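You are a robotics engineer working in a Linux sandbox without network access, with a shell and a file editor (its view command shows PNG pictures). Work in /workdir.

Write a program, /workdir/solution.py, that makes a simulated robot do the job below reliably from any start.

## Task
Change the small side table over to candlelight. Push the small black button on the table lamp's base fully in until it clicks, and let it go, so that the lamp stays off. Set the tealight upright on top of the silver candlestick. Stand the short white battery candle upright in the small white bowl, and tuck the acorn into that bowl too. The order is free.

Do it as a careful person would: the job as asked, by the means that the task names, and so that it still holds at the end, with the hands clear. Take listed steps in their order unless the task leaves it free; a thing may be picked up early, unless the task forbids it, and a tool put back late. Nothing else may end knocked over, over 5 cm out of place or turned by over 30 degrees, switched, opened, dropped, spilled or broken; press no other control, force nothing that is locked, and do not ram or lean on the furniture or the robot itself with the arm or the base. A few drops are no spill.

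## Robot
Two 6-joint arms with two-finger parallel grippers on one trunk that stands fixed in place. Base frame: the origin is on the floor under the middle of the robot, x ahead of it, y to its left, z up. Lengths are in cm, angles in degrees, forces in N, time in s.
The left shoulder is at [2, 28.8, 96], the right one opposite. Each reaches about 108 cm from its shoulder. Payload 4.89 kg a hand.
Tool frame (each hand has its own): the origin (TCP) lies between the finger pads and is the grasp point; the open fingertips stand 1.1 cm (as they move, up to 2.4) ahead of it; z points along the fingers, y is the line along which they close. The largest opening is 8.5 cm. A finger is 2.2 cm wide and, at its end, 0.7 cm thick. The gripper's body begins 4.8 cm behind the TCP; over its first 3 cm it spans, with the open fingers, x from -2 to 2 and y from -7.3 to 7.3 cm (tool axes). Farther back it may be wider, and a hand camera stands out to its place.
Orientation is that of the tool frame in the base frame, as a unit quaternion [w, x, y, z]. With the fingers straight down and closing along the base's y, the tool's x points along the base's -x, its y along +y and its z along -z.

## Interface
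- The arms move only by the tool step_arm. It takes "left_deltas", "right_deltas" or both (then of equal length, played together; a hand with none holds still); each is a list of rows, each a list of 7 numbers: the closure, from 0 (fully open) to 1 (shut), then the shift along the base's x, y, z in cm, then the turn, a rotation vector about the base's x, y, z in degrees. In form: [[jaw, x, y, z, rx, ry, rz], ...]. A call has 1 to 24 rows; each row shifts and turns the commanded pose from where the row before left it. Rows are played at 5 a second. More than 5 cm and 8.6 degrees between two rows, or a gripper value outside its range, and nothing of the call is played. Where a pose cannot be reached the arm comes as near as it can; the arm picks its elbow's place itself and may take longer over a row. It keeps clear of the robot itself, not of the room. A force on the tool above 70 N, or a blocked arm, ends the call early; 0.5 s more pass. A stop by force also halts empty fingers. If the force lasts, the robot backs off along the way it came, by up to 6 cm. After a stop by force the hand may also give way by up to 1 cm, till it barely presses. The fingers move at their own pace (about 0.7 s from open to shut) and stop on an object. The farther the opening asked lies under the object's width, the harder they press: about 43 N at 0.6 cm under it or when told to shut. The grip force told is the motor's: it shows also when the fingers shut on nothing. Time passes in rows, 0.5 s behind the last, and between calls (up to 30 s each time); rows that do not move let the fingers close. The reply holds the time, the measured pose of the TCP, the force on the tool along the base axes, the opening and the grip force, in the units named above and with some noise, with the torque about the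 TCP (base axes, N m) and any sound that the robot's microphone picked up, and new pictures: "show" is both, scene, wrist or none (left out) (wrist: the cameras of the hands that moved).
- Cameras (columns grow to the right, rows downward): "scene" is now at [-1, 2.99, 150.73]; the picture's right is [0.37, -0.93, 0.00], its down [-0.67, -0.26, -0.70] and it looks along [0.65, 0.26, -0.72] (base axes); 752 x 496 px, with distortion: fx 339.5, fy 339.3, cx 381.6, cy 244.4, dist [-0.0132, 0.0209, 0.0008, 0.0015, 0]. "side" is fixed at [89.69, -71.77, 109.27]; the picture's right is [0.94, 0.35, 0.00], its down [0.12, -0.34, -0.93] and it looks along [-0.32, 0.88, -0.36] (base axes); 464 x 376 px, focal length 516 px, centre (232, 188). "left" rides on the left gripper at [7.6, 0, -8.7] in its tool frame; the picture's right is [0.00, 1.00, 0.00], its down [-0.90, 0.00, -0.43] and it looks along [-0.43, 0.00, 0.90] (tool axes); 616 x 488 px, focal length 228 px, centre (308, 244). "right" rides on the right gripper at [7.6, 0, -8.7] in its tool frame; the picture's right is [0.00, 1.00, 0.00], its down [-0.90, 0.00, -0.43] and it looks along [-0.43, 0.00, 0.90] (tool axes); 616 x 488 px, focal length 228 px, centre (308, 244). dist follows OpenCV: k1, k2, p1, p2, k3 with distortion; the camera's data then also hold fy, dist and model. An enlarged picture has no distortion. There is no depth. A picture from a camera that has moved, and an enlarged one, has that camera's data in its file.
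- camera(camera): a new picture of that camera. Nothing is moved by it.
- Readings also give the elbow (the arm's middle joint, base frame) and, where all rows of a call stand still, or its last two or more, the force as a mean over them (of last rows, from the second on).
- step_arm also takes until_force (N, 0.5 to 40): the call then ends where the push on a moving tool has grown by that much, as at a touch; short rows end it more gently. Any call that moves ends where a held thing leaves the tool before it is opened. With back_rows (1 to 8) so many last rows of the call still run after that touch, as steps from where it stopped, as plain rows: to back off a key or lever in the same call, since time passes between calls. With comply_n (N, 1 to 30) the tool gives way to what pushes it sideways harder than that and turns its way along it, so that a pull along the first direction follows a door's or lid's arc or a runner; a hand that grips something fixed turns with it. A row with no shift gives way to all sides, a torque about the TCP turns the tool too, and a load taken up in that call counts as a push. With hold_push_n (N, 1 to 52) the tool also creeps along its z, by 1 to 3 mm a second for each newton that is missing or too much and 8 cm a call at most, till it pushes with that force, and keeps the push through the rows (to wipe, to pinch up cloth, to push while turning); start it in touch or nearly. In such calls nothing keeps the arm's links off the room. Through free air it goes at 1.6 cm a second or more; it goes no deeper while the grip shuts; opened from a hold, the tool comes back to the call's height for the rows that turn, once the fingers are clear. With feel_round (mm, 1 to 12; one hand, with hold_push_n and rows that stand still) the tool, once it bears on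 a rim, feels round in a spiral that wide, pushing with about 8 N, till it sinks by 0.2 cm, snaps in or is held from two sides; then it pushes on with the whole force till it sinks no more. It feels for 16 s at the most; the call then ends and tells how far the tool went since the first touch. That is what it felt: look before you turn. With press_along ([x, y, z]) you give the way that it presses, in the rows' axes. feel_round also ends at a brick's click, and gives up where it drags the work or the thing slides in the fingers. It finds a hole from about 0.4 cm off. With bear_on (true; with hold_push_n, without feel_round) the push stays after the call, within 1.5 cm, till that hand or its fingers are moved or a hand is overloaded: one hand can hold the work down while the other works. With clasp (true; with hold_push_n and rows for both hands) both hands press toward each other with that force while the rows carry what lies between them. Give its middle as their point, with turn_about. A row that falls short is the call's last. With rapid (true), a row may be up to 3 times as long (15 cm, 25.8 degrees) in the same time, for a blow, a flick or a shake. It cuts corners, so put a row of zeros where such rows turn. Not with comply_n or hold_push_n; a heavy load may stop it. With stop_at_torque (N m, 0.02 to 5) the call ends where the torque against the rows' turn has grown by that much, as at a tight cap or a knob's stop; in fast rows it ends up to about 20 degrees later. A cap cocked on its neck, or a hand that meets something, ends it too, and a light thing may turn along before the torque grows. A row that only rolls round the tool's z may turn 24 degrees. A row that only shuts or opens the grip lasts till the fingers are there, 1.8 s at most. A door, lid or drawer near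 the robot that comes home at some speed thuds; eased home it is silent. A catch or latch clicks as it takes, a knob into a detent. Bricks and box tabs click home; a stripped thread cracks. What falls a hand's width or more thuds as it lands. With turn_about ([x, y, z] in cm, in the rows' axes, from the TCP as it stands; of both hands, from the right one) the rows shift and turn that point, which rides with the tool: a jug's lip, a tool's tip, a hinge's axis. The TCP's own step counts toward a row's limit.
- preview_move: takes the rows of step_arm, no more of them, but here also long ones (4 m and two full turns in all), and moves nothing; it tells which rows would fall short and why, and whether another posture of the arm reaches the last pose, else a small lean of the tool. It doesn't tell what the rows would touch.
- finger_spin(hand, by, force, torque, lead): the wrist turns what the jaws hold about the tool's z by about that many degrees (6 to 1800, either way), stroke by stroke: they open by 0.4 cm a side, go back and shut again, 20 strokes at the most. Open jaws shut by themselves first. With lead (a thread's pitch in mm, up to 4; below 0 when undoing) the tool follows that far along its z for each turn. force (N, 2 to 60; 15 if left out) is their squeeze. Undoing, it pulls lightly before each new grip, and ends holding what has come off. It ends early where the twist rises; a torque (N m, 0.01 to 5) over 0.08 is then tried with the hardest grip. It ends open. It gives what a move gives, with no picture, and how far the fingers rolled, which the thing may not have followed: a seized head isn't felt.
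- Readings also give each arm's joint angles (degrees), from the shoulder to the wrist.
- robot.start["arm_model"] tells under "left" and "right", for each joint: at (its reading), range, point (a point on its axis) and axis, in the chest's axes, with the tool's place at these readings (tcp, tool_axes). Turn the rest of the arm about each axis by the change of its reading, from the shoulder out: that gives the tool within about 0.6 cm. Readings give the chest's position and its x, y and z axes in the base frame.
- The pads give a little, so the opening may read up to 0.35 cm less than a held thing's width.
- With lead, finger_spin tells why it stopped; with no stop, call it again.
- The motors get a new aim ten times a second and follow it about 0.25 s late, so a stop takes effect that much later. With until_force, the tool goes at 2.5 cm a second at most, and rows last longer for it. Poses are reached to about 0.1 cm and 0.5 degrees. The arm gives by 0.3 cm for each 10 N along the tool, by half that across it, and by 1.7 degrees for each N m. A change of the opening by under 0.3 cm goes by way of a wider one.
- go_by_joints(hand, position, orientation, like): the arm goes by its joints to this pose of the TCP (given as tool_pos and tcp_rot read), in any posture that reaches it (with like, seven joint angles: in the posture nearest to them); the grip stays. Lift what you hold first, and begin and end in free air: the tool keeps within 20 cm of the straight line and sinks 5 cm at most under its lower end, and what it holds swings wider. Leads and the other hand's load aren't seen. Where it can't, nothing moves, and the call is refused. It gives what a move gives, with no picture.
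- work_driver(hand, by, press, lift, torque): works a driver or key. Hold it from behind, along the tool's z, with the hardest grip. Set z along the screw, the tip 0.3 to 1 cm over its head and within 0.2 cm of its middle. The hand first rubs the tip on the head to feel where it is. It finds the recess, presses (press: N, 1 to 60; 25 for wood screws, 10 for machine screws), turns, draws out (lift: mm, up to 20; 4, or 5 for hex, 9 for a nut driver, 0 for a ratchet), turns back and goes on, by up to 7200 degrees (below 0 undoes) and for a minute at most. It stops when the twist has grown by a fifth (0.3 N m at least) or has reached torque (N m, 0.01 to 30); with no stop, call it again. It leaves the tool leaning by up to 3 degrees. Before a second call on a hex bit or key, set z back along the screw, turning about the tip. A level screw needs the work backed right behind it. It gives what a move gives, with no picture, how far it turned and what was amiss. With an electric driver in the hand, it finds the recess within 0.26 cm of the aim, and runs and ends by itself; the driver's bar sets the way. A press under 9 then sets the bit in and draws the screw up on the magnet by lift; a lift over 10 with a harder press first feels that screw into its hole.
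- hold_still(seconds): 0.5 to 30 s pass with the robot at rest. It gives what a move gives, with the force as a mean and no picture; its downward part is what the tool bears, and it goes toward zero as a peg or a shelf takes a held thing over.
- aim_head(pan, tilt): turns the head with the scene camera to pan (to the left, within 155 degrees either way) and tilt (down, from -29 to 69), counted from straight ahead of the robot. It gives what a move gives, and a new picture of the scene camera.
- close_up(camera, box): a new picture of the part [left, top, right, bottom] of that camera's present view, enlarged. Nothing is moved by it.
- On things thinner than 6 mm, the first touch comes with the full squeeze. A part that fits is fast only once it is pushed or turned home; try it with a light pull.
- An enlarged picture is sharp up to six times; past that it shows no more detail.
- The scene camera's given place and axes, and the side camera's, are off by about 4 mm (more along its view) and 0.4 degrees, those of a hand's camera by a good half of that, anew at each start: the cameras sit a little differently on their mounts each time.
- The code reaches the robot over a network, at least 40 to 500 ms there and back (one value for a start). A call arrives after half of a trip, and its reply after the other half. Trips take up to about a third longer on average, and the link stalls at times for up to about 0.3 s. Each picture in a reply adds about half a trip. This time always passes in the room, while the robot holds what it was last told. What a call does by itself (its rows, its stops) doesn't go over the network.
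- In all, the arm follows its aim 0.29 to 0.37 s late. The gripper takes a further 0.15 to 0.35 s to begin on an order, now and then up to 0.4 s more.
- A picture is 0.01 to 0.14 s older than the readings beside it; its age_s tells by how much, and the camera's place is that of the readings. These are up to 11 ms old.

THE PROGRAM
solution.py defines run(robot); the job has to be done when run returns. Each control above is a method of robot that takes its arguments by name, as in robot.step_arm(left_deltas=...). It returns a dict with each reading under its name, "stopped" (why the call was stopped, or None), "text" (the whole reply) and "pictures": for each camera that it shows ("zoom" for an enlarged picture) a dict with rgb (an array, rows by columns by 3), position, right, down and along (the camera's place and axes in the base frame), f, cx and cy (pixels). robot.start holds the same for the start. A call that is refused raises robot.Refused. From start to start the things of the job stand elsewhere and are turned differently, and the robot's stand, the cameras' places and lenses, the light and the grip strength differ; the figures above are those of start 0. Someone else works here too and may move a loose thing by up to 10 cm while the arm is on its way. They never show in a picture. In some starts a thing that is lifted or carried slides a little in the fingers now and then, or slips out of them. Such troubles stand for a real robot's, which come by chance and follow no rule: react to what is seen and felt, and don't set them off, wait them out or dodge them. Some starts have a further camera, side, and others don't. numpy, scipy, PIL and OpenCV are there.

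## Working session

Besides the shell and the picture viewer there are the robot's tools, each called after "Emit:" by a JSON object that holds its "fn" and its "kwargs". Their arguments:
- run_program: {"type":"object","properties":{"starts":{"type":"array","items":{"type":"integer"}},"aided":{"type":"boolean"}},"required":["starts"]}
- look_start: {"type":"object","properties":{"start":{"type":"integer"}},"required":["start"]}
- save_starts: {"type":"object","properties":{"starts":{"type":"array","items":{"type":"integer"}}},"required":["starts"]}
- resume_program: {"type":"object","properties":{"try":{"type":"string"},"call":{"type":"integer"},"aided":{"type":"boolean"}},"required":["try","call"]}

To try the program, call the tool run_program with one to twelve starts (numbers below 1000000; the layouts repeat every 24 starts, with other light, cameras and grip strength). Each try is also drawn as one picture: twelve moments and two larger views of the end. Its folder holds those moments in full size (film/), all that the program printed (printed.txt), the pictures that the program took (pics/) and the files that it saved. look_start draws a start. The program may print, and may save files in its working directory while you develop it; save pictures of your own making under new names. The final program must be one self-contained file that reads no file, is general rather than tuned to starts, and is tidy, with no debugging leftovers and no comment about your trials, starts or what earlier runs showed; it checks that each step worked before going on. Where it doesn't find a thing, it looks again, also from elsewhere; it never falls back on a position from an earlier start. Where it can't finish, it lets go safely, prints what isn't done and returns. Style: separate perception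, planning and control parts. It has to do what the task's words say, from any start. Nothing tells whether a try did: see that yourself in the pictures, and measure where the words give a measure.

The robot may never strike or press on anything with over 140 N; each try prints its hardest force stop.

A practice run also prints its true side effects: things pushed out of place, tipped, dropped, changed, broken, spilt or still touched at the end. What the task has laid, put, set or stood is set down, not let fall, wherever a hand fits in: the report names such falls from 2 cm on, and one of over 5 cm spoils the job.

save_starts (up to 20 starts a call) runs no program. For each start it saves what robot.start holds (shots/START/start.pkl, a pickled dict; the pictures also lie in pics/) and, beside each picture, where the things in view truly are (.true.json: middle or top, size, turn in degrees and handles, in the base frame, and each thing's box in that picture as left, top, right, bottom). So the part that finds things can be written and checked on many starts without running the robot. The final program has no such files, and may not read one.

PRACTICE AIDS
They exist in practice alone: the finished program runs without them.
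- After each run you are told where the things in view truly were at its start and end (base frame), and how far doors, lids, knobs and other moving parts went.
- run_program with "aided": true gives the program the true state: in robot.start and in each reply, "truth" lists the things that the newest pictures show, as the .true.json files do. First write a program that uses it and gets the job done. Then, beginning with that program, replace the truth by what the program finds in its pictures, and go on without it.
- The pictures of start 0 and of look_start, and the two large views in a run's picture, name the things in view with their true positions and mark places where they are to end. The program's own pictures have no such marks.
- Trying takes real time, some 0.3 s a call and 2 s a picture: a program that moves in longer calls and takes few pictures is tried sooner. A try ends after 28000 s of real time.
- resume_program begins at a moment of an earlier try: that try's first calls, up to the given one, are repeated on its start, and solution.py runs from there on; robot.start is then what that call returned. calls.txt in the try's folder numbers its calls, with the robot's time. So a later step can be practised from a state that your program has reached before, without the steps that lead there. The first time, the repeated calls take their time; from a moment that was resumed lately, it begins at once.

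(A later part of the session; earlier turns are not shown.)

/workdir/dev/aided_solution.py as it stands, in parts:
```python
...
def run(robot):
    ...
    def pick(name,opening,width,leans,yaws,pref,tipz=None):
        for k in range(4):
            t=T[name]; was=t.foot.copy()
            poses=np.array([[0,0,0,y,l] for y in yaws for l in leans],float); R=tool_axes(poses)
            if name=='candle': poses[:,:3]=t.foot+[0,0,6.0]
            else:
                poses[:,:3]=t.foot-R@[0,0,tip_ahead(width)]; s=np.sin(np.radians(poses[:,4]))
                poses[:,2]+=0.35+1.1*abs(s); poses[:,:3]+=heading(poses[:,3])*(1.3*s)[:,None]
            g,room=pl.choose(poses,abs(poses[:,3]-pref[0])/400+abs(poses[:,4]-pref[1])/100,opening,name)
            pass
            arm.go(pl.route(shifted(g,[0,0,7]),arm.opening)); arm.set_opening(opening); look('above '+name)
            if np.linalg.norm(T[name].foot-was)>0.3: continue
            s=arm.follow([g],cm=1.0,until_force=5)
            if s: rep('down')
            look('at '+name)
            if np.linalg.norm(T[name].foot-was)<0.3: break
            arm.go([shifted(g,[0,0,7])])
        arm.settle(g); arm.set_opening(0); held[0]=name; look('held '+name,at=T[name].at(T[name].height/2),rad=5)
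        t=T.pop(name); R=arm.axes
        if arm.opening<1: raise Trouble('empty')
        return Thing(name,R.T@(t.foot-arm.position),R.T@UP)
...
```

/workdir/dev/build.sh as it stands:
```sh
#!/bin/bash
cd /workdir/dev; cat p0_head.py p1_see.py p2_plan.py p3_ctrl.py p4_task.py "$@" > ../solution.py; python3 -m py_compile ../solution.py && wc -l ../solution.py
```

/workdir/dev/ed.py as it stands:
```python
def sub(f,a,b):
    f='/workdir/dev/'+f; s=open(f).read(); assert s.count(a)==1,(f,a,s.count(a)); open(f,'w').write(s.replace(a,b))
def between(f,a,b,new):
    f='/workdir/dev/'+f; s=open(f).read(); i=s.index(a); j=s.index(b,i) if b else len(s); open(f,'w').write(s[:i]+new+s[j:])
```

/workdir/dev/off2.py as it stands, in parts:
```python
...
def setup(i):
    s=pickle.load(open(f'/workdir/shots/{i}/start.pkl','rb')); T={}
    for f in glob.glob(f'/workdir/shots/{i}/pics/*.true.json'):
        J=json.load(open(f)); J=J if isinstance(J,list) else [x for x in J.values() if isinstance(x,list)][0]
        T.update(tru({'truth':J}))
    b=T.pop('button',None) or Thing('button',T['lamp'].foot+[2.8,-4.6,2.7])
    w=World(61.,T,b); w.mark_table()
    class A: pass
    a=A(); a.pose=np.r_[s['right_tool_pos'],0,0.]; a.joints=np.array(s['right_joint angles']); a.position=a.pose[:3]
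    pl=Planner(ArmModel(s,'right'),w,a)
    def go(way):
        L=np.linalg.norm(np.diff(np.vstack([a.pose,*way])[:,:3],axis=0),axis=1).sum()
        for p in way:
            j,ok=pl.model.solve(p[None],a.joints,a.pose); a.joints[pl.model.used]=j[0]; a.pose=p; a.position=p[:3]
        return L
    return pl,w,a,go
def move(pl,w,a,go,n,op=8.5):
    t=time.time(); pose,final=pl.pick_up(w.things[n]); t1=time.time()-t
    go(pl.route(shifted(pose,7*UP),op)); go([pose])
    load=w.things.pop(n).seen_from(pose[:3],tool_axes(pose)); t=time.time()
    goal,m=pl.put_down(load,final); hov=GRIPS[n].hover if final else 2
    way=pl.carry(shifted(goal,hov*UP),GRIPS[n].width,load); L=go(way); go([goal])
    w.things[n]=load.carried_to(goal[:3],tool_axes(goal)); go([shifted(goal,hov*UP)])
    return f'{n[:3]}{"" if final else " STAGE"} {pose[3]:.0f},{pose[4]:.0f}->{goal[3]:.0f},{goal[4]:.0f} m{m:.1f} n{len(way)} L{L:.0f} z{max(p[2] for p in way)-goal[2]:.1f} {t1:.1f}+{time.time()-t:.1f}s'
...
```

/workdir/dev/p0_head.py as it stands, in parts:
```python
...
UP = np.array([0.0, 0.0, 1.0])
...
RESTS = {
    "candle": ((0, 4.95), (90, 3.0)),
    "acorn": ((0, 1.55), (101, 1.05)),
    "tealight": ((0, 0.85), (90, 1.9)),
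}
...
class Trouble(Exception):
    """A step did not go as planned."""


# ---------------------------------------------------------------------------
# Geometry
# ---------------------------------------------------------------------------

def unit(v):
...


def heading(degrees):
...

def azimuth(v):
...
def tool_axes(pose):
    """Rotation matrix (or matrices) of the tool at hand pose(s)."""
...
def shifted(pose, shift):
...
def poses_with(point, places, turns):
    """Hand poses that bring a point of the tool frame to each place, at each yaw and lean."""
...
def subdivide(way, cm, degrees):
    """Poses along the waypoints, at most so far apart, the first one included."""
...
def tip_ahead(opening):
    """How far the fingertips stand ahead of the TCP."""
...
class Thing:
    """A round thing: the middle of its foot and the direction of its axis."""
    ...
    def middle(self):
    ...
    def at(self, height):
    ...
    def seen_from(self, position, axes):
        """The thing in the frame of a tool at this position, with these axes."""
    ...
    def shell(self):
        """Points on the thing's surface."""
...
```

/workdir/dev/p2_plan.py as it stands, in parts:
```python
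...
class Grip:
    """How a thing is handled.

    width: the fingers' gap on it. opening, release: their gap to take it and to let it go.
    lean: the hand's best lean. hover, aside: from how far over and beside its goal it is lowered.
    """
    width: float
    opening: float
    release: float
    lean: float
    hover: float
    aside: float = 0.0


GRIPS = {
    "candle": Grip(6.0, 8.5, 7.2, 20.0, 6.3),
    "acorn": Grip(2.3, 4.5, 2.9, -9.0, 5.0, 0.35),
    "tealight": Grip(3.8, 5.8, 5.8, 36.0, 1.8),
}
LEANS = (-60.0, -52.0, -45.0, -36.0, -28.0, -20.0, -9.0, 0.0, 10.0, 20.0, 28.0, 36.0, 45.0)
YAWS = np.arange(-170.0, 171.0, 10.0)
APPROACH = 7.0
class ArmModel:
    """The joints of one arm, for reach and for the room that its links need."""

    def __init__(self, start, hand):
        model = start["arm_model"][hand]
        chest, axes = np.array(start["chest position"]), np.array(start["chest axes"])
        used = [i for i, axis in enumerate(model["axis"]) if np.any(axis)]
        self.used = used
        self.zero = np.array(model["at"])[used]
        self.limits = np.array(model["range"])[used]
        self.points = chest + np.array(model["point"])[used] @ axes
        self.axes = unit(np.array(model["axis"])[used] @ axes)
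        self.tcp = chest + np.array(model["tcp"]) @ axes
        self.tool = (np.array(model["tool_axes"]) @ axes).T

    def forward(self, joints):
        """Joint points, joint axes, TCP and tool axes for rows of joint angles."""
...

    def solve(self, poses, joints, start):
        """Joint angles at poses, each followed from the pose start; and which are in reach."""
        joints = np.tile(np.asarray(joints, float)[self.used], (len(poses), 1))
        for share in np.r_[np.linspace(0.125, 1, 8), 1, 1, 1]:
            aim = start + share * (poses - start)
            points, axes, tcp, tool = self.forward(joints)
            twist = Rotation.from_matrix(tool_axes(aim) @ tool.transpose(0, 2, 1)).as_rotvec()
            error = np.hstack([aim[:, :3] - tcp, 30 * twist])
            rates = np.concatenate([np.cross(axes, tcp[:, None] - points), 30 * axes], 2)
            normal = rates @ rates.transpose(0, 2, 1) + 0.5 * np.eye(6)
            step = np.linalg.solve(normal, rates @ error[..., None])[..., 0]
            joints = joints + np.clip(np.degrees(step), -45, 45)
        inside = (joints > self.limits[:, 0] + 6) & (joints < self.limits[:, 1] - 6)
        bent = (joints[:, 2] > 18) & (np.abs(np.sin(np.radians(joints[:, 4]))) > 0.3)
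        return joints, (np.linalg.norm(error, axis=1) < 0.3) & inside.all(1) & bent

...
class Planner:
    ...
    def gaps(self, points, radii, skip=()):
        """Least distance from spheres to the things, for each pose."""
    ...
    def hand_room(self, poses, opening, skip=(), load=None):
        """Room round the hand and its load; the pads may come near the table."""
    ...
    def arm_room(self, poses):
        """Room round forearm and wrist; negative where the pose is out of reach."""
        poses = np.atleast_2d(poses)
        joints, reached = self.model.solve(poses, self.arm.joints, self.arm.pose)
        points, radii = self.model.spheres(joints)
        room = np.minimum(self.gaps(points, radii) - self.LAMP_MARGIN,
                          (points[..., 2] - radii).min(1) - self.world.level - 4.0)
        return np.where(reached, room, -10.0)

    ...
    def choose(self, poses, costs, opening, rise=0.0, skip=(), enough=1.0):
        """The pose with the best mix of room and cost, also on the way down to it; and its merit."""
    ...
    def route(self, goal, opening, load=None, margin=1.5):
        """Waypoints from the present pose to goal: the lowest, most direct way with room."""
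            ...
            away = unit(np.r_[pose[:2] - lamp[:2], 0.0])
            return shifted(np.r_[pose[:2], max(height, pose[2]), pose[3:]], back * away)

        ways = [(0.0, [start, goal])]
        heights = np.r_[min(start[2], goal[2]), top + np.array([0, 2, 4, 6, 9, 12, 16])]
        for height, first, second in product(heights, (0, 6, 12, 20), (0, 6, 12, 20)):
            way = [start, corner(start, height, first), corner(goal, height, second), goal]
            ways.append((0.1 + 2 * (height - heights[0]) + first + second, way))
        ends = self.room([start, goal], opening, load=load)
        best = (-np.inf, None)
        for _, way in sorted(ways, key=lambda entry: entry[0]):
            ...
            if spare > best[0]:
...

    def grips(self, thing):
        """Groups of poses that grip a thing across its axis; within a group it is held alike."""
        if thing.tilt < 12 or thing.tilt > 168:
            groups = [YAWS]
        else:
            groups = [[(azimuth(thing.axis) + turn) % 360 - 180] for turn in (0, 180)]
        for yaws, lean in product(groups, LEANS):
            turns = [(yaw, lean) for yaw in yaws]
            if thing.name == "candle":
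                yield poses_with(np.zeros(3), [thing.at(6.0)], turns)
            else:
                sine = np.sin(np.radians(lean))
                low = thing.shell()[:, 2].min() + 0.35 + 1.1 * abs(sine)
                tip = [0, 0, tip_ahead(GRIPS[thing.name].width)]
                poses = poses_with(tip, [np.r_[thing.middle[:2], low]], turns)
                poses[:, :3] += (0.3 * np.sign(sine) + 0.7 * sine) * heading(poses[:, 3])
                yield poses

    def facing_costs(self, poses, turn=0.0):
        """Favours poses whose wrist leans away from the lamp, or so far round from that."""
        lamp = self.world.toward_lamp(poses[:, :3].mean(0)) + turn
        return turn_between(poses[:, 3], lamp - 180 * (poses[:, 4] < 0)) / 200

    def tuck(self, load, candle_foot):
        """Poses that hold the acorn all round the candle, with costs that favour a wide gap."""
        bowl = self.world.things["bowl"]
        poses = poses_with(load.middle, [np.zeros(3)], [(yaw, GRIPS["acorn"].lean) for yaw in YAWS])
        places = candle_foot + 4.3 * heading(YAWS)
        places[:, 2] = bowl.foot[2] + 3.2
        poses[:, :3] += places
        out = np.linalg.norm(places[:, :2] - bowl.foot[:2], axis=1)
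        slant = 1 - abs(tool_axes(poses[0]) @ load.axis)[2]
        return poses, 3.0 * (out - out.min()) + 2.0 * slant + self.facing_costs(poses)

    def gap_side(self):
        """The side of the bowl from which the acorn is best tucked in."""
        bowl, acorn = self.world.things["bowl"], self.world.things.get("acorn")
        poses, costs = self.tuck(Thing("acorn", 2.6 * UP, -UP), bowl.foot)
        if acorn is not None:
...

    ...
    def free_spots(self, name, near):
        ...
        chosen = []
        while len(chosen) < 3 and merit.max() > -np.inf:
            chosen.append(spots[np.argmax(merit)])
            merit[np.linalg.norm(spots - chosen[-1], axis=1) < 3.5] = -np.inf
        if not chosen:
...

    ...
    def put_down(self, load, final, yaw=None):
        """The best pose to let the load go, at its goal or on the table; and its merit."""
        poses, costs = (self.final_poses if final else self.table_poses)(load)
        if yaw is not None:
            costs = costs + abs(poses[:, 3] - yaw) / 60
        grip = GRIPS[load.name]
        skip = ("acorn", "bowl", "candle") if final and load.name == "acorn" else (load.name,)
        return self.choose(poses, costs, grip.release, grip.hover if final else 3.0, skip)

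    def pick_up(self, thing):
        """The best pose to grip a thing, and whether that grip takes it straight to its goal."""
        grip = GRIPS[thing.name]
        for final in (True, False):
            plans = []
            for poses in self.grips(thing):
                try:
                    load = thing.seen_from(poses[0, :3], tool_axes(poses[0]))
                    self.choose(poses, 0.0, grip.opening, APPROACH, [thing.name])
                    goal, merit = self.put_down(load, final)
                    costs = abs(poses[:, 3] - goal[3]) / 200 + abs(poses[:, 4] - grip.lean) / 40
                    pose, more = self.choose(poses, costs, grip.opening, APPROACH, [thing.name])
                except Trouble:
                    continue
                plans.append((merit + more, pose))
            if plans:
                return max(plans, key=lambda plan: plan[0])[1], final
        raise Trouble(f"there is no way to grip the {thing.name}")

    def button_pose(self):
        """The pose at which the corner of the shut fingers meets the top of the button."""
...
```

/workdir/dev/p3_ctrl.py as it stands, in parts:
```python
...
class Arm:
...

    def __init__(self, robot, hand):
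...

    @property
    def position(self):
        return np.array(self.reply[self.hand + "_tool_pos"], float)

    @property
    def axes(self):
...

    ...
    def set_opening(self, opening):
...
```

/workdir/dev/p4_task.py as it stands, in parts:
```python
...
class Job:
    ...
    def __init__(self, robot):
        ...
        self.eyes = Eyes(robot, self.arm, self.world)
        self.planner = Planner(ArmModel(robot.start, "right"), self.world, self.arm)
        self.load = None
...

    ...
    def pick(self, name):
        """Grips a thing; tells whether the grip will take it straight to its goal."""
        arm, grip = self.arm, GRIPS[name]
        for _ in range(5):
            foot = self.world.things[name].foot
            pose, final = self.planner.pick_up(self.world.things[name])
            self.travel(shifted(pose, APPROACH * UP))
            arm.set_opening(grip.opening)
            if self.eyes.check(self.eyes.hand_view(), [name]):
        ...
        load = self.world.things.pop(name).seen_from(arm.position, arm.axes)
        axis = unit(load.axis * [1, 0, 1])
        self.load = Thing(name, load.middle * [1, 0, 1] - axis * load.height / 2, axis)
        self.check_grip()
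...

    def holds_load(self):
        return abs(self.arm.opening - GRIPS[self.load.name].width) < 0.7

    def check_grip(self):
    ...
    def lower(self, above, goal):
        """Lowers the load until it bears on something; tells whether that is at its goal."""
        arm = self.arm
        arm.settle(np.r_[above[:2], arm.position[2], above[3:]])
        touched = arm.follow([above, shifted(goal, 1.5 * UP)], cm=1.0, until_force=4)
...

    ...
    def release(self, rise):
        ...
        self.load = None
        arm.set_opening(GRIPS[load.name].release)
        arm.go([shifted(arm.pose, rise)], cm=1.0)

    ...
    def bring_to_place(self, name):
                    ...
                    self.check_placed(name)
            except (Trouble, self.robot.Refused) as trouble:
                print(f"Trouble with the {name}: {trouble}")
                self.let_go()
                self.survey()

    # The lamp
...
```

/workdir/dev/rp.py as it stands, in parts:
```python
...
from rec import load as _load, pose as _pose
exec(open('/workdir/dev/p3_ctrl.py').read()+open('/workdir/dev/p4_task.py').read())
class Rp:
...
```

```bash
cd /workdir/dev; python3 - <<'E'
from ed import *
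sub('p0_head.py','''    """A step did not go as planned."""
''','''    """A step did not go as planned."""


class OutOfReach(Trouble):
    """A thing lies where the hand cannot grip it."""
''')
between('p2_plan.py','    def grips(self','    def facing_costs','''    def grips(self, thing):
        """Groups of poses that grip a thing, with costs; all of a group hold it alike.

        A lying thing turns square to the fingers as they close, so it may be taken askew.
        """
        if thing.tilt < 12 or thing.tilt > 168:
            sides, askew, heights = [0.0], YAWS, [6.0]
            costs = np.zeros(len(YAWS))
        else:
            sides, heights = azimuth(thing.axis) + np.array([0, 180]), [6.0, 3.7]
            askew = np.array(sorted(YAWS[abs(YAWS) <= GRIPS[thing.name].askew], key=abs))
            costs = abs(askew) / 40
        for side, lean in product(sides, LEANS):
            turns = [((side + turn + 180) % 360 - 180, lean) for turn in askew]
            if thing.name == "candle":
                for height in heights:
                    yield poses_with(np.zeros(3), [thing.at(height)], turns), costs
            else:
                sine = np.sin(np.radians(lean))
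                low = thing.shell()[:, 2].min() + 0.35 + 1.1 * abs(sine)
                tip = [0, 0, tip_ahead(GRIPS[thing.name].width)]
                poses = poses_with(tip, [np.r_[thing.middle[:2], low]], turns)
                poses[:, :3] += (0.3 * np.sign(sine) + 0.7 * sine) * heading(poses[:, 3])
                yield poses, costs

''')
between('p2_plan.py','    def tuck(self','    def gap_side','''    def tuck(self, load, candle_foot):
        """Poses that hold the acorn all round the candle, with costs that favour a wide gap."""
        bowl, lean = self.world.things["bowl"], GRIPS["acorn"].lean
        outward = (load.shell() - load.middle) @ tool_axes([0, 0, 0, 0, lean])[0]
        if np.ptp(outward) > 2.75:
            raise Trouble("the acorn does not fit beside the candle as it is held")
        poses = poses_with(load.middle, [np.zeros(3)], [(yaw, lean) for yaw in YAWS])
        places = candle_foot + (3.1 - outward.min()) * heading(YAWS)
        places[:, 2] = bowl.foot[2] + 3.2
        poses[:, :3] += places
        out = np.linalg.norm(places[:, :2] - bowl.foot[:2], axis=1)
        slant = 1 - abs(tool_axes(poses[0]) @ load.axis)[2]
        return poses, 3.0 * (out - out.min()) + 2.0 * slant + self.facing_costs(poses)

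''')
between('p2_plan.py','    def pick_up(self','    def button_pose','''    def pick_up(self, thing):
        """The best pose and opening to grip a thing, and whether it then goes straight to its goal."""
        grip = GRIPS[thing.name]
        for opening, final in product((grip.opening, grip.width + 1.1), (True, False)):
            plans = []
            for poses, costs in self.grips(thing):
                with suppress(Trouble):
                    load = thing.seen_from(poses[0, :3], tool_axes(poses[0]))
                    self.choose(poses, costs, opening, APPROACH)
                    goal, merit = self.put_down(load, final)
                    costs = costs + abs(poses[:, 3] - goal[3]) / 200 + abs(poses[:, 4] - grip.lean) / 40
                    pose, more = self.choose(poses, costs, opening, APPROACH)
                    plans.append((merit + more, pose))
            if plans:
                return max(plans, key=lambda plan: plan[0])[1], opening, final
        raise OutOfReach(f"there is no way to grip the {thing.name}")

''')
sub('p2_plan.py','''    lean: the hand's best lean. hover, aside: from how far over and beside its goal it is lowered.
    """
    width: float
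    opening: float
    release: float
    lean: float
''','''    lean: the hand's best lean. askew: how far off its axis it may be taken when it lies.
    hover, aside: from how far over and beside its goal it is lowered.
    """
    width: float
    opening: float
    release: float
    lean: float
    askew: float
''')
sub('p2_plan.py','20.0, 6.3)','20.0, 30.0, 6.3)'); sub('p2_plan.py','-9.0, 5.0, 0.35)','-9.0, 90.0, 5.0, 0.35)'); sub('p2_plan.py','36.0, 1.8)','36.0, 20.0, 1.8)')
sub('p4_task.py','''        arm, grip = self.arm, GRIPS[name]
        for _ in range(5):''','''        arm = self.arm
        for _ in range(5):''')
sub('p4_task.py','pose, final = self.planner.pick_up','pose, opening, final = self.planner.pick_up')
sub('p4_task.py','arm.set_opening(grip.opening)','arm.set_opening(opening)')
sub('p4_task.py','''        axis = unit(load.axis * [1, 0, 1])
''','''        squared = arm.opening < GRIPS[name].width + 0.4
        axis = unit(load.axis * [1, 0, 1]) if squared else load.axis
''')
sub('p4_task.py','''        return abs(self.arm.opening - GRIPS[self.load.name].width) < 0.7
''','''        return -0.7 < self.arm.opening - GRIPS[self.load.name].width < 1.0
''')
sub('p4_task.py','''        arm.set_opening(GRIPS[load.name].release)
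''','''        grip = GRIPS[load.name]
        arm.set_opening(grip.release + max(arm.opening - grip.width, 0.0))
''')
sub('p4_task.py','''            except (Trouble, self.robot.Refused) as trouble:
                print(f"Trouble with the {name}: {trouble}")
''','''            except (Trouble, self.robot.Refused) as trouble:
                print(f"Trouble with the {name}: {trouble}")
                if isinstance(trouble, OutOfReach):
                    return
''')
s=open('off2.py').read().replace('pose,final=pl.pick_up','pose,op2,final=pl.pick_up').replace('L=go(way); go([goal])','L=go(list(way)); go([goal])'); open('off2.py','w').write(s)
E
cat > t6.py <<'E'
from off2 import *
rng=np.random.default_rng(0)
def fresh(n):
    pl,w,a,go=setup(4)
    if n!='candle': w.things['candle']=Thing('candle',np.array([64.6,-1.8,61.4]))
    w.things.pop(n); return pl,w,a,go
def lying(n,m,az,tilt): ax=np.cos(np.radians(tilt))*UP+np.sin(np.radians(tilt))*heading(float(az)); return Thing(n,np.array(m)-ax*Thing(n,0).height/2,ax)
def sim(n,t):
    pl,w,a,go=fresh(n); w.things[n]=t; out=[]
    try:
        for k in range(4):
            out.append(move(pl,w,a,go,n).split(' m')[0][4:])
            if 'STAGE' not in out[-1]: return True,out
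    except Trouble as e: out.append(str(e))
    return False,out
if __name__=='__main__':
  for n,N in (('acorn',16),('candle',14),('inbowl',12)):
    ok=0
    for i in range(N):
        if n=='inbowl':
            az=i*30-165; t=lying('candle',np.array([65,-2,65.5])+1.25*heading(float(az)),az,78)
        else:
            pl,w,a,go=fresh(n)
            while True:
                t=lying(n,[rng.uniform(60,87),rng.uniform(-7,20),61+RESTS[n][1][1]],rng.uniform(-180,180),RESTS[n][1][0])
                if pl.gaps(t.shell()[None],0.)[0]>0 and not np.linalg.norm(t.middle[:2]-[65,-2])<6: break
        t0=time.time(); r,out=sim(t.name,t); ok+=r; print(n,t.middle[:2].round(),round(azimuth(t.axis)),r,out,round(time.time()-t0))
    print(n,ok,N)
E
time python3 t6.py
```

```text
acorn [76. 13.] 16 True ['-94,-52->-40,-9'] 1
acorn [85. 15.] -179 True ['-89,-52->-40,-9'] 1
acorn [83. -6.] 83 True ['-97,-52->-40,-9'] 1
acorn [65. 16.] 15 False ['there is no way to grip the acorn'] 1
acorn [68.  4.] -170 False ['there is no way to grip the acorn'] 1
acorn [77.  3.] 179 True ['-61,-52->-40,-9'] 1
acorn [86. 12.] 54 True ['54,36->-40,-9'] 1
acorn [79.  4.] -131 True ['STAGE -131,-28->-120,-17', '120,45->-40,-9'] 3
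acorn [79.  7.] -68 True ['STAGE 112,45->-80,-56', '-60,-20->-40,-9'] 2
acorn [70.  8.] -64 False ['there is no way to grip the acorn'] 1
acorn [76.  2.] -39 True ['STAGE -69,-28->-110,-15', '119,45->-40,-9'] 3
acorn [84. -1.] 44 True ['44,36->-40,-9'] 1
acorn [66. 17.] -159 False ['there is no way to grip the acorn'] 0
acorn [82. -1.] -161 True ['-61,-52->-40,-9'] 1
acorn [65. 18.] -49 True ['-9,36->-40,-9'] 1
acorn [71. 10.] 178 True ['-52,-52->-40,-9'] 1
acorn 12 16
candle [86.  5.] 93 True ['STAGE 93,20->-100,20', '80,28->-100,-62'] 6
candle [73.  7.] 103 True ['STAGE 93,28->-80,28', '110,28->-100,-62'] 4
candle [71. 13.] 76 False ['there is no way to grip the candle'] 1
candle [85. -4.] 82 True ['STAGE 82,20->-100,20', '80,28->-100,-62'] 6
candle [85. 19.] -175 False ['there is no way to grip the candle'] 1
candle [64. 19.] 140 True ['-30,36->-120,-54'] 2
candle [75.  5.] 155 True ['STAGE 145,28->-80,28', '110,36->-100,-54'] 5
candle [80.  7.] 154 True ['STAGE 134,20->-100,20', '100,28->-100,-62'] 4
candle [62. 16.] -156 False ['there is no way to grip the candle'] 1
candle [84. -1.] -135 False ['the candle cannot be stood up from this grip'] 1
candle [82.  8.] -76 True ['104,36->-100,-54'] 2
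candle [86.  3.] 19 True ['STAGE 19,36->-80,36', '100,28->-100,-62'] 6
candle [82.  4.] 119 True ['STAGE 119,20->-100,20', '80,28->-100,-62'] 6
candle [78.  0.] 73 True ['STAGE 63,20->-100,20', '90,36->-100,-54'] 5
candle 10 14
inbowl [64. -2.] -165 False ['STAGE 15,20->-70,-58', 'no free way for the hand'] 4
inbowl [64. -3.] -135 False ['STAGE 45,20->-70,-58', 'no free way for the hand'] 5
inbowl [65. -3.] -105 False ['no free way for the hand'] 3
inbowl [65. -3.] -75 False ['no free way for the hand'] 4
inbowl [66. -3.] -45 False ['no free way for the hand'] 4
inbowl [66. -2.] -15 False ['no free way for the hand'] 4
inbowl [66. -2.] 15 False ['no free way for the hand'] 4
inbowl [66. -1.] 45 True ['STAGE 45,20->-130,8', '50,36->-100,-54'] 5
inbowl [65. -1.] 75 True ['STAGE 75,20->-130,8', '50,36->-100,-54'] 5
inbowl [65. -1.] 105 True ['STAGE 105,20->-130,8', '50,36->-100,-54'] 5
inbowl [64. -1.] 135 False ['STAGE -35,20->-70,-58', 'no free way for the hand'] 5
inbowl [64. -2.] 165 False ['STAGE -15,20->-70,-58', 'no free way for the hand'] 5
inbowl 3 12
real	2m2.936s
user	2m0.076s
sys	0m2.984s
```

```bash
cd /workdir/dev; python3 - <<'E'
from ed import *
sub('p2_plan.py','''        if yaw is not None:
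            costs = costs + abs''','''        costs = costs + np.maximum(abs(poses[:, 4]) - 45, 0) / 10
        if yaw is not None:
            costs = costs + abs''')
E
cat > t7.py <<'E'
from t6 import *
for az in (-105,-165,-15):
    t=lying('candle',np.array([65,-2,65.5])+1.25*heading(float(az)),az,78)
    pl,w,a,go=fresh('candle'); w.things['candle']=t
    o=pl.room
    def room(p,op,load=None):
        if len(p)>5: h=pl.hand_room(p,op,load=load); r=pl.arm_room(p); print('  carry',h.min().round(1),h.argmin(),r.min().round(1),r.argmin(),len(p),p[r.argmin()])
        return o(p,op,load)
    pl.room=room
    try:
        for k in range(2):
            print('plan',pl.pick_up(w.things['candle']),a.pose); print(move(pl,w,a,go,'candle'))
    except Trouble as e: import traceback; print(traceback.format_exc().split('\n')[3:5])
E
python3 t7.py
```

```text
plan (array([64.99, -2.03, 65.24, 75.  , 28.  ]), 8.5, False) [ 53.   -18.29  95.79   0.     0.  ]
  carry 1.3 13 -3.0 8 23 [70.3   2.64 70.08 22.27 -0.36]
  carry 1.7 12 -2.5 13 23 [73.92  5.53 69.49 31.06  4.36]
  carry 1.8 14 -10.0 20 23 [ 78.51   8.89  66.88 -17.27 -21.64]
  carry 1.6 2 -1.6 3 23 [67.03 -0.82 71.65  9.09 -7.45]
  carry 1.5 10 -5.1 8 23 [70.28  2.53 72.13 15.68 -3.91]
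can STAGE 75,28->-70,-50 m0.5 n3 L60 z18.0 1.3+1.4s
plan (array([79.62,  9.78, 67.  , 70.  , 36.  ]), 8.5, True) [ 79.62   9.78  66.7  -70.   -50.  ]
['                                                               ~~~~^^^^^^^^^^^^^^^^^^^^', '  File "/workdir/dev/off2.py", line 21, in move']
plan (array([64.97, -2.01, 65.24, 15.  , 28.  ]), 8.5, False) [ 53.   -18.29  95.79   0.     0.  ]
  carry 1.3 11 -4.4 9 23 [ 70.79   2.76  72.13 -19.77  -3.91]
  carry 1.0 8 0.2 19 23 [ 78.45   7.51  66.95 -23.64  -7.45]
  carry 1.0 8 -2.6 12 23 [73.28  4.73 70.64  2.12 16.18]
  carry 1.5 2 0.7 3 23 [ 66.83  -1.14  71.65 -23.64  -7.45]
can STAGE 15,28->-70,-50 m0.5 n23 L28 z7.7 1.8+0.6s
plan (array([79.62,  9.78, 67.  , 70.  , 36.  ]), 8.5, True) [ 79.62   9.78  66.7  -70.   -50.  ]
['                                                               ~~~~^^^^^^^^^^^^^^^^^^^^', '  File "/workdir/dev/off2.py", line 21, in move']
plan (array([ 65.03,  -2.01,  65.24, 165.  ,  28.  ]), 8.5, False) [ 53.   -18.29  95.79   0.     0.  ]
  carry 0.9 9 -10.0 13 21 [ 75.13   5.98  66.86  12.25 -22.7 ]
  carry 1.6 2 -10.0 14 21 [ 75.93   6.35  66.84   8.33 -24.  ]
  carry 1.1 8 -10.0 16 21 [ 77.01   7.18  66.7  -70.   -50.  ]
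  carry 1.6 2 -10.0 14 21 [ 74.21   6.59  65.9  165.    28.  ]
  carry 1.3 2 -10.0 16 21 [ 77.01   7.18  66.7  -70.   -50.  ]
['                                                               ~~~~^^^^^^^^^^^^^^^^^^^^', '  File "/workdir/dev/off2.py", line 24, in move']
```

```bash
cd /workdir/dev; cat > t7.py <<'E'
from t6 import *
t=lying('candle',np.array([65,-2,65.5])+1.25*heading(-165.),-165,78)
pl,w,a,go=fresh('candle'); w.things['candle']=t
print(move(pl,w,a,go,'candle')); print(a.pose,a.joints,w.things['candle'])
pose=pl.pick_up(w.things['candle'])[0]; goal=shifted(pose,7*UP); start=a.pose
print(pl.room([start,goal],8.5),pl.model.limits.T)
lamp=w.things['lamp'].foot
def corner(pose, height, back):
    away = unit(np.r_[pose[:2] - lamp[:2], 0.0]); return shifted(np.r_[pose[:2], max(height, pose[2]), pose[3:]], back * away)
for h,b in ((74,12),(78,12),(80,20),(86,20)):
    P=subdivide([start,corner(start,h,b),corner(goal,h,b),goal],2.,10.)
    print(h,b,pl.hand_room(P,8.5).round(1),'\n',pl.arm_room(P).round(1))
E
python3 t7.py
```

```text
can STAGE 15,28->-70,-50 m0.5 n23 L28 z7.7 1.8+0.6s
[ 79.62   9.78  66.7  -70.   -50.  ] [ 14.39  80.87   0.    38.69 112.91  40.33  81.31] Thing(name='candle', foot=array([79.62,  9.78, 61.  ]), axis=array([-0.,  0.,  1.]))
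[1.2  2.99] [[-170.  -95.    2.  -66. -170. -175.]
 [ 170.  112.  164.  273.  170.  175.]]
74 12 [ 1.2  1.2  1.5  2.4  3.7  5.2  6.7  8.3 10.   9.5  8.9  8.3  7.8  7.3  6.8  6.5  6.2  6.1  6.   6.   6.1  6.1  6.3  6.5  6.9  7.3  6.1  5.1  4.1  3.5  3.7  4.4] 
 [  5.3   7.3   8.3   9.2  10.1  11.   11.9  12.8  13.7  14.7 -10.  -10.  -10.  -10.  -10.  -10.    2.3 -10.  -10.    1.  -10.  -10.    5.7   8.2  11.   14.2  12.3  10.3   8.4   6.5   4.6   3. ]
78 12 [ 1.2  1.2  1.6  2.6  4.   5.6  7.3  8.9 10.  10.   9.   8.3  7.7  7.3  7.3  7.6  7.3  6.4  5.8  5.6  5.7  6.   6.8  7.9  9.6 10.1 10.4  9.   7.4  6.1  5.1  4.3  4.1  4.4] 
 [  5.3   7.5   8.9  10.2  11.5  12.7  14.   15.2  16.5  17.7  16.  -10.  -10.  -10.  -10.  -10.  -10.  -10.  -10.  -10.    0.8 -10.  -10.    4.9   7.    9.3  11.8  10.4   9.2   7.9   6.6   5.3   4.
   3. ]
80 20 [ 1.2  1.2  1.6  2.6  4.   5.6  7.3  8.9 10.9 12.2 13.4 14.8 15.8 16.7 15.5 14.3 13.3 12.6 12.1 12.  12.3 12.9 12.1 11.8 11.9 12.4 13.3 14.5 16.1 17.1 17.  15.9 14.4 12.2 10.7  9.2  7.7  6.3  5.1
  4.3  4.1  4.4] 
 [  5.3   7.5   8.5   9.5  10.5  11.5  12.6  13.6  14.6  15.6  16.7  17.7  18.7  19.  -10.  -10.  -10.  -10.  -10.  -10.  -10.    9.5 -10.  -10.    8.7 -10.  -10.   12.4  14.1  16.1  18.5  17.   15.5
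  14.1  12.6  11.2   9.7   8.4   6.9   5.5   4.1   3. ]
86 20 [ 1.2  1.2  1.7  3.   4.5  6.3  8.1  9.9  9.7 10.1 10.7 11.3 12.2 13.3 14.5 13.3 12.2 11.2 10.4  9.8  9.6  9.7  9.5  8.7  8.3  8.3  8.6  9.3 10.5 12.  13.7 15.3 14.4 13.5 12.7 11.8 10.8  9.8  8.9
  7.4  6.   4.9  4.4  4.4] 
 [  5.3   7.7   9.2  10.6  11.9  13.3  14.7  16.1  17.5  18.1  18.4  18.7  19.   19.   19.  -10.  -10.  -10.  -10.  -10.  -10.  -10.  -10.  -10.    8.4 -10.  -10.  -10.   11.2  12.6  14.2  15.8  14.4
  12.9  11.7  10.7   9.6   8.6   7.6   6.6   5.7   4.7   3.7   3. ]
```

```bash
cd /workdir/dev; python3 - <<'E'
from ed import *
between('p2_plan.py','        def corner(pose','        ends = self.room([start','''        def corner(pose, height, back, inward):
            away = unit(np.r_[pose[:2] - lamp[:2], 0.0])
            place = np.r_[pose[0] - inward, pose[1], max(height, pose[2])] + back * away
            return np.r_[place, pose[3:]]

        ways = [(0.0, [start, goal])]
        heights = np.r_[min(start[2], goal[2]), top + np.array([0, 2, 4, 6, 9, 12, 16])]
        backs = (0, 6, 12, 20)
        for height, first, second, inward in product(heights, backs, backs, (0, 14)):
            corners = [corner(start, height, first, inward), corner(goal, height, second, inward)]
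            if inward:
                corners = [corner(start, height, 0, 0), *corners, corner(goal, height, 0, 0)]
            length = 0.1 + 2 * (height - heights[0] + inward) + first + second
            ways.append((length, [start, *corners, goal]))
''')
sub('p2_plan.py','''        while len(chosen) < 3 and merit.max() > -np.inf:
            chosen.append(spots[np.argmax(merit)])
            merit[np.linalg.norm(spots - chosen[-1], axis=1) < 3.5] = -np.inf''','''        while len(chosen) < 3 and merit.max() > -np.inf:
            chosen.append(spots[np.argmax(merit)])
            merit[np.linalg.norm(spots - chosen[-1], axis=1) < 6.0] = -np.inf''')
E
sed -i "s/(('acorn',16),('candle',14),('inbowl',12))/(('candle',8),('inbowl',12))/" t6.py; time python3 t6.py
```

```text
candle [76. 13.] 16 False ['there is no way to grip the candle'] 1
candle [85. 15.] -179 False ['there is no way to grip the candle'] 1
candle [83. -6.] 83 False ['no free way for the hand'] 4
candle [65. 16.] 15 False ['there is no way to grip the candle'] 1
candle [86. 12.] 54 True ['STAGE 54,36->-80,36', '100,45->-110,-45'] 8
candle [79.  4.] -131 True ['59,45->-110,-45'] 2
candle [79.  7.] -68 True ['112,45->-110,-45'] 2
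candle [84. -1.] 44 True ['STAGE 54,20->-90,20', '80,45->-110,-45'] 7
candle 4 8
inbowl [64. -2.] -165 False ['STAGE 15,28->-70,-50', 'no free way for the hand'] 7
inbowl [64. -3.] -135 False ['STAGE 45,28->-70,-50', 'no free way for the hand'] 7
inbowl [65. -3.] -105 False ['STAGE 75,28->-70,-50', 'no free way for the hand'] 7
inbowl [65. -3.] -75 False ['STAGE 105,28->-70,-50', 'no free way for the hand'] 8
inbowl [66. -3.] -45 False ['no free way for the hand'] 6
inbowl [66. -2.] -15 False ['no free way for the hand'] 7
inbowl [66. -2.] 15 False ['no free way for the hand'] 7
inbowl [66. -1.] 45 True ['STAGE 45,20->-130,8', '50,45->-110,-45'] 5
inbowl [65. -1.] 75 True ['STAGE 75,20->-130,8', '50,45->-110,-45'] 5
inbowl [65. -1.] 105 True ['STAGE 105,20->-130,8', '50,45->-110,-45'] 5
inbowl [64. -1.] 135 False ['STAGE -35,28->-70,-50', 'no free way for the hand'] 8
inbowl [64. -2.] 165 False ['STAGE -15,28->-70,-50', 'no free way for the hand'] 7
inbowl 3 12
real	1m44.984s
user	1m43.188s
sys	0m1.971s
```

```bash
cd /workdir/dev; cat > t7.py <<'E'
from t6 import *
np.set_printoptions(precision=0)
t=lying('candle',np.array([65,-2,65.5])+1.25*heading(-165.),-165,78)
pl,w,a,go=fresh('candle'); w.things['candle']=t
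print(move(pl,w,a,go,'candle'))
pose=pl.pick_up(w.things['candle'])[0]; goal=shifted(pose,7*UP); start=a.pose
P=subdivide([np.r_[66,-2,80,start[3:]],np.r_[66,-2,80,goal[3:]]],2.,12.)
J,ok=pl.model.solve(P,a.joints,a.pose)
pts,ax,tcp,tool=pl.model.forward(J)
for p,j,k,c,r in zip(P,J,ok,tcp,pl.arm_room(P)): print(p,j,k,np.linalg.norm(c-p[:3]).round(2),r.round(1))
E
python3 t7.py
```

```text
can STAGE 15,28->-70,-50 m0.5 n3 L39 z8.0 1.8+0.9s
[ 66.  -2.  80. -70. -50.] [  8.  47.  87. 120.  42.  71.] True 0.0 14.9
[ 66.  -2.  80. -60. -45.] [ 10.  48.  80. 109.  48.  62.] True 0.0 12.5
[ 66.  -2.  80. -50. -40.] [ 12.  49.  74. 102.  56.  55.] True 0.0 10.0
[ 66.  -2.  80. -40. -35.] [14. 50. 69. 97. 62. 48.] True 0.0 7.3
[ 66.  -2.  80. -30. -30.] [16. 51. 66. 96. 69. 42.] True 0.0 4.8
[ 66.  -2.  80. -20. -25.] [18. 51. 66. 96. 75. 35.] True 0.0 2.7
[ 66.  -2.  80. -10. -20.] [20. 50. 67. 99. 80. 28.] True 0.0 0.9
[ 66.  -2.  80.   0. -15.] [ 21.  49.  69. 104.  85.  20.] True 0.0 -0.4
[ 66.  -2.  80.  10. -10.] [ 22.  47.  73. 110.  88.  12.] True 0.0 -0.9
[66. -2. 80. 20. -5.] [ 23.  45.  78. 118.  90.   3.] True 0.0 -0.5
[66. -2. 80. 30.  0.] [ 23.  43.  83. 126.  90.  -7.] True 0.0 0.7
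[66. -2. 80. 40.  5.] [ 22.  42.  87. 134.  88. -17.] True 0.0 2.4
[66. -2. 80. 50. 10.] [ 21.  40.  91. 140.  85. -28.] True 0.0 4.0
[66. -2. 80. 60. 15.] [ 20.  40.  94. 146.  80. -39.] True 0.0 5.7
[66. -2. 80. 70. 20.] [ 18.  40.  96. 148.  74. -51.] True 0.0 7.3
```

```bash
cd /workdir/dev; cat >> t7.py <<'E'
np.set_printoptions(precision=1)
lamp=w.things['lamp'].foot
def corner(pose, height, back, inward):
    away = unit(np.r_[pose[:2] - lamp[:2], 0.0])
    return np.r_[np.r_[pose[0] - inward, pose[1], max(height, pose[2])] + back * away, pose[3:]]
print(start,goal,pl.room([start,goal],8.5))
for h in (76,80):
    way=[start,corner(start,h,0,0),corner(start,h,20,14),corner(goal,h,20,14),corner(goal,h,0,0),goal]
    P=subdivide(way,3.,12.); print(pl.hand_room(P,8.5),'\n',pl.arm_room(P))
try: print(pl.route(goal,8.5)); print(move(pl,w,a,go,'candle'))
except Trouble: import traceback; print(traceback.format_exc())
E
python3 t7.py | tail -n +17
```

```text
[ 84.1  -5.2  66.7 -70.  -50. ] [84.1 -5.2 74.  70.  20. ] [1.2 4.5]
[ 1.2  1.2  2.   4.   5.6  4.8  5.4  6.9  8.4 10.5 13.3 15.2 15.4 15.2 14.9 14.7 14.6 14.6 14.8 15.1 15.6 16.2 16.5 16.4 16.3 16.2 15.7 13.3 10.6  8.8  7.4  6.3  5.7  4.5] 
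 [  5.3   7.1   9.2  11.5  13.9  14.3  15.5  15.7  15.7  15.7  15.7  15.7  16.6  17.5  18.2  18.9  19.   19.   19.   19.   19.   19.   19.   19.   19.   19.   19.   19.   19.  -10.  -10.   13.4  11.
  11.6]
[ 1.2  1.2  2.5  4.9  6.6  8.7  8.2  8.5  9.9 11.6 13.4 15.8 18.5 18.  17.6 17.4 17.4 17.4 17.3 17.5 17.9 18.3 18.7 18.7 18.8 19.1 19.4 18.  15.9 13.5 12.  10.5  9.4  8.8  7.2  5.7  4.5] 
 [  5.3   7.3   9.9  12.6  15.2  17.9  18.2  19.   19.   19.   19.   19.   19.   19.   19.   19.   19.   19.   19.   19.   19.   19.   19.   19.   19.   19.   19.   19.   19.   19.  -10.  -10.   12.3
   9.9  10.6  11.   11.6]
Traceback (most recent call last):
  File "/workdir/dev/t7.py", line 20, in <module>
    try: print(pl.route(goal,8.5)); print(move(pl,w,a,go,'candle'))
               ~~~~~~~~^^^^^^^^^^
  File "<string>", line 933, in route
lib.Trouble: no free way for the hand
```

```bash
cd /workdir/dev; python3 - <<'E'
from ed import *
sub('p2_plan.py','''        self.used = used
''','''        self.rest_joints = np.array(start[hand + "_joint angles"])[used]
        self.rest_pose = rest_pose
''')
sub('p2_plan.py','def __init__(self, start, hand):','def __init__(self, start, hand, rest_pose):')
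sub('p2_plan.py','''    def solve(self, poses, joints, start):
        """Joint angles at poses, each followed from the pose start; and which are in reach."""
        joints = np.tile(np.asarray(joints, float)[self.used], (len(poses), 1))
''','''    def solve(self, poses):
        """Joint angles at poses, in the posture that the arm starts in; and which are in reach."""
        joints = np.tile(self.rest_joints, (len(poses), 1))
''')
sub('p2_plan.py','aim = start + share * (poses - start)','aim = self.rest_pose + share * (poses - self.rest_pose)')
sub('p2_plan.py','self.model.solve(poses, self.arm.joints, self.arm.pose)','self.model.solve(poses)')
sub('p4_task.py','ArmModel(robot.start, "right")','ArmModel(robot.start, "right", self.home)')
sub('p3_ctrl.py','''    @property
    def joints(self):
        return self.reply[self.hand + "_joint angles"]

''','')
s=open('off2.py').read().replace("ArmModel(s,'right')","ArmModel(s,'right',a.pose.copy())").replace("j,ok=pl.model.solve(p[None],a.joints,a.pose); a.joints[pl.model.used]=j[0]; ",""); open('off2.py','w').write(s)
E
sed -i "s/(('candle',8),('inbowl',12))/(('candle',6),('inbowl',12))/" t6.py; time python3 t6.py; tail -8 off2.py; python3 off2.py | cut -c1-200
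```

```text
candle [76. 13.] 16 False ['there is no way to grip the candle'] 1
candle [85. 15.] -179 False ['there is no way to grip the candle'] 1
candle [83. -6.] 83 False ['no free way for the hand'] 4
candle [65. 16.] 15 False ['there is no way to grip the candle'] 1
candle [86. 12.] 54 True ['STAGE 54,36->-80,36', '100,45->-110,-45'] 7
candle [79.  4.] -131 True ['59,45->-110,-45'] 2
candle 2 6
inbowl [64. -2.] -165 True ['STAGE 15,28->-70,-50', '70,20->70,20'] 6
inbowl [64. -3.] -135 True ['STAGE 45,28->-70,-50', '70,20->70,20'] 6
inbowl [65. -3.] -105 True ['STAGE 75,28->-70,-50', '70,20->70,20'] 6
inbowl [65. -3.] -75 True ['STAGE 105,28->-70,-50', '70,20->70,20'] 7
inbowl [66. -3.] -45 True ['STAGE 135,28->-70,-50', '70,20->70,20'] 8
inbowl [66. -2.] -15 True ['STAGE 165,28->-70,-50', '70,20->70,20'] 8
inbowl [66. -2.] 15 True ['STAGE 175,28->-70,-49', '50,36->170,19'] 6
inbowl [66. -1.] 45 True ['STAGE 45,20->-130,8', '50,45->-110,-45'] 5
inbowl [65. -1.] 75 True ['STAGE 75,20->-130,8', '50,45->-110,-45'] 5
inbowl [65. -1.] 105 True ['STAGE 105,20->-130,8', '50,45->-110,-45'] 5
inbowl [64. -1.] 135 False ['STAGE -35,28->-70,-50', 'no free way for the hand'] 6
inbowl [64. -2.] 165 True ['STAGE -15,28->-70,-50', '70,20->70,20'] 6
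inbowl 11 12
  for i in range(24):
    pl,w,a,go=setup(i); s=str(i)
    if len(w.things)<6: print(i,'incomplete'); continue
    for turn,lean,d in ((0, 30, 32), (-40, 12, 27), (-80, 25, 32), (-160, -22, 27),(-150, -10, 34), (-100, 5, 36), (-50, 35, 36), (15, 15, 30))[:8 if i<2 else 4]:
        F=w.centre+3*UP; g=pl.viewpoint(np.array([7.6,0,-8.7]),F,w.toward_lamp(F)+turn,lean,d); go(pl.route(g,8.5,margin=2.5))
        if i<2: print(g)
    for n in SUPPORTS: s+=' | '+move(pl,w,a,go,n)+('' if w.in_place(n) else ' NOT')
    print(s,'| b',pl.button_pose()[3:])
[72.93 -6.95 84.22 87.83 30.  ]
[71.09 -2.95 81.63 47.83 17.  ]
[63.52  0.18 84.22 17.83 30.  ]
[ 75.98  -4.94  79.64 -72.17 -22.  ]
[ 76.5   -6.98  87.57 -62.17 -15.  ]
[ 70.99  -8.25  90.51 -12.17   5.  ]
[61.53 -5.82 86.   37.83 35.  ]
[ 74.55  -2.1   84.   102.83  20.  ]
0 | can 70,20->70,20 m0.8 n29 L32 z6.5 1.2+0.5s | aco -40,-9->-40,-9 m0.6 n12 L16 z7.8 0.6+0.2s | tea 80,36->50,36 m1.0 n25 L35 z1.9 0.7+0.4s | b [95. 45.]
[74.28 -5.69 84.22 90.34 30.  ]
[72.71 -2.08 81.63 60.34 17.  ]
[64.57  1.02 84.22 20.34 30.  ]
[ 77.24  -3.55  79.64 -69.66 -22.  ]
[ 76.72  -6.1   87.57 -69.66 -15.  ]
[72.4  -7.08 90.51 -9.66  5.  ]
[62.85 -5.06 86.   40.34 35.  ]
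[ 75.25  -3.08  84.41 105.34  15.  ]
1 | can 70,20->70,20 m0.8 n27 L30 z6.5 1.2+0.4s | aco -50,-20->-40,-9 m0.6 n19 L22 z7.4 0.6+0.3s | tea 110,36->50,36 m1.0 n22 L33 z1.9 0.7+0.3s | b [95. 45.]
2 | can 70,20->70,20 m0.8 n40 L43 z6.5 1.3+0.6s | aco -50,-20->-40,-9 m0.6 n20 L23 z7.4 0.6+0.3s | tea 110,36->50,36 m1.0 n22 L32 z1.9 0.6+0.3s | b [95. 45.]
3 | can 70,20->70,20 m0.8 n26 L29 z6.5 1.2+0.4s | aco -50,-20->-40,-9 m0.6 n19 L22 z7.4 0.6+0.3s | tea 100,36->50,36 m1.0 n25 L35 z1.9 0.6+0.3s | b [95. 45.]
4 | can 70,20->70,20 m0.8 n40 L43 z6.5 1.1+0.6s | aco -50,-20->-40,-9 m0.6 n20 L23 z7.4 0.6+0.3s | tea 130,36->50,36 m1.0 n20 L31 z1.9 0.6+0.3s | b [95. 45.]
5 | can 70,20->70,20 m0.8 n30 L33 z6.5 1.2+0.5s | aco -30,-20->-40,-9 m0.6 n10 L16 z7.4 0.5+0.2s | tea 90,36->50,36 m1.0 n24 L33 z1.9 0.6+0.3s | b [95. 45.]
6 | can 70,20->70,20 m0.8 n28 L31 z6.5 1.1+0.5s | aco -30,-20->-40,-9 m0.6 n10 L15 z7.4 0.5+0.2s | tea 90,36->50,36 m1.0 n24 L33 z1.9 0.6+0.3s | b [95. 45.]
7 | can 70,20->70,20 m0.8 n27 L29 z6.5 1.1+0.5s | aco -50,-20->-40,-9 m0.6 n19 L23 z7.4 0.6+0.3s | tea 110,36->50,36 m1.0 n24 L34 z1.9 0.6+0.3s | b [95. 45.]
8 | can 70,20->70,20 m0.8 n25 L28 z6.5 1.2+0.4s | aco -40,-20->-40,-9 m0.6 n19 L22 z7.4 0.7+0.3s | tea 90,36->50,36 m1.0 n24 L33 z1.9 0.7+0.3s | b [95. 45.]
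9 | can 70,20->70,20 m0.8 n28 L32 z6.5 1.3+0.5s | aco -40,-9->-40,-9 m0.6 n11 L16 z7.8 0.5+0.2s | tea 90,36->50,36 m1.0 n24 L33 z1.9 0.7+0.3s | b [95. 45.]
10 | can 70,20->70,20 m0.8 n27 L30 z6.5 1.1+0.5s | aco -40,-20->-40,-9 m0.6 n19 L22 z7.4 0.6+0.3s | tea 100,36->50,36 m1.0 n23 L34 z1.9 0.6+0.3s | b [95. 45.]
11 | can 70,20->70,20 m0.8 n27 L29 z6.5 1.4+0.5s | aco -40,-20->-40,-9 m0.6 n19 L22 z7.4 0.6+0.3s | tea 100,36->50,36 m1.0 n24 L34 z1.9 0.7+0.4s | b [95. 45.]
12 | can 70,20->70,20 m0.8 n30 L33 z6.5 1.2+0.5s | aco -50,-9->-40,-9 m0.6 n12 L17 z7.8 0.6+0.2s | tea 90,36->50,36 m1.0 n24 L33 z1.9 0.7+0.3s | b [95. 45.]
13 | can 70,20->70,20 m0.8 n25 L27 z6.5 1.2+0.4s | aco -40,-20->-40,-9 m0.6 n19 L23 z7.4 0.6+0.3s | tea 120,36->50,36 m1.0 n22 L33 z1.9 0.7+0.3s | b [95. 45.]
14 | can 70,20->70,20 m0.8 n40 L43 z6.5 1.3+0.7s | aco -50,-20->-40,-9 m0.6 n19 L22 z7.4 0.6+0.3s | tea 120,36->50,36 m1.0 n22 L32 z1.9 0.6+0.3s | b [95. 45.]
15 | can 70,20->70,20 m0.8 n27 L29 z6.5 1.2+0.5s | aco -50,-20->-40,-9 m0.6 n19 L22 z7.4 0.6+0.3s | tea 100,36->50,36 m1.0 n24 L34 z1.9 0.7+0.3s | b [95. 45.]
16 | can 70,20->70,20 m0.8 n27 L29 z6.5 1.2+0.5s | aco -50,-20->-40,-9 m0.6 n19 L23 z7.4 0.6+0.3s | tea 110,36->50,36 m1.0 n22 L34 z1.9 0.6+0.3s | b [95. 45.]
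17 | can 70,20->70,20 m0.8 n34 L37 z6.5 1.2+0.6s | aco -60,-9->-40,-9 m0.6 n16 L20 z7.8 0.6+0.2s | tea 90,36->50,36 m1.0 n24 L33 z1.9 0.7+0.3s | b [95. 45.]
18 | can 70,20->70,20 m0.8 n27 L30 z6.5 1.2+0.5s | aco -50,-20->-40,-9 m0.6 n19 L22 z7.4 0.6+0.3s | tea 130,36->50,36 m1.0 n21 L32 z1.9 0.6+0.3s | b [95. 45.]
19 | can 70,20->70,20 m0.8 n26 L30 z6.5 1.2+0.4s | aco -50,-20->-40,-9 m0.6 n19 L22 z7.4 0.7+0.3s | tea 90,36->50,36 m1.0 n26 L36 z1.9 0.8+0.4s | b [95. 45.]
20 | can 70,20->70,20 m0.8 n27 L29 z6.5 1.1+0.5s | aco -50,-20->-40,-9 m0.6 n19 L22 z7.4 0.6+0.3s | tea 90,36->50,36 m1.0 n24 L35 z1.9 0.6+0.3s | b [95. 45.]
21 | can 70,20->70,20 m0.8 n28 L30 z6.5 1.2+0.5s | aco -50,-20->-40,-9 m0.6 n19 L22 z7.4 0.6+0.3s | tea 120,36->50,36 m1.0 n22 L32 z1.9 0.7+0.3s | b [95. 45.]
22 | can 70,20->70,20 m0.8 n40 L44 z6.5 1.3+0.7s | aco -50,-20->-40,-9 m0.6 n20 L23 z7.4 0.6+0.3s | tea 120,36->50,36 m1.0 n21 L32 z1.9 0.6+0.3s | b [95. 45.]
23 | can 70,20->70,20 m0.8 n41 L44 z6.5 1.2+0.7s | aco -40,-20->-40,-9 m0.6 n20 L23 z7.4 0.6+0.3s | tea 120,36->50,36 m1.0 n22 L32 z1.9 0.7+0.3s | b [95. 45.]
real	1m30.185s
user	1m27.861s
sys	0m2.487s
```

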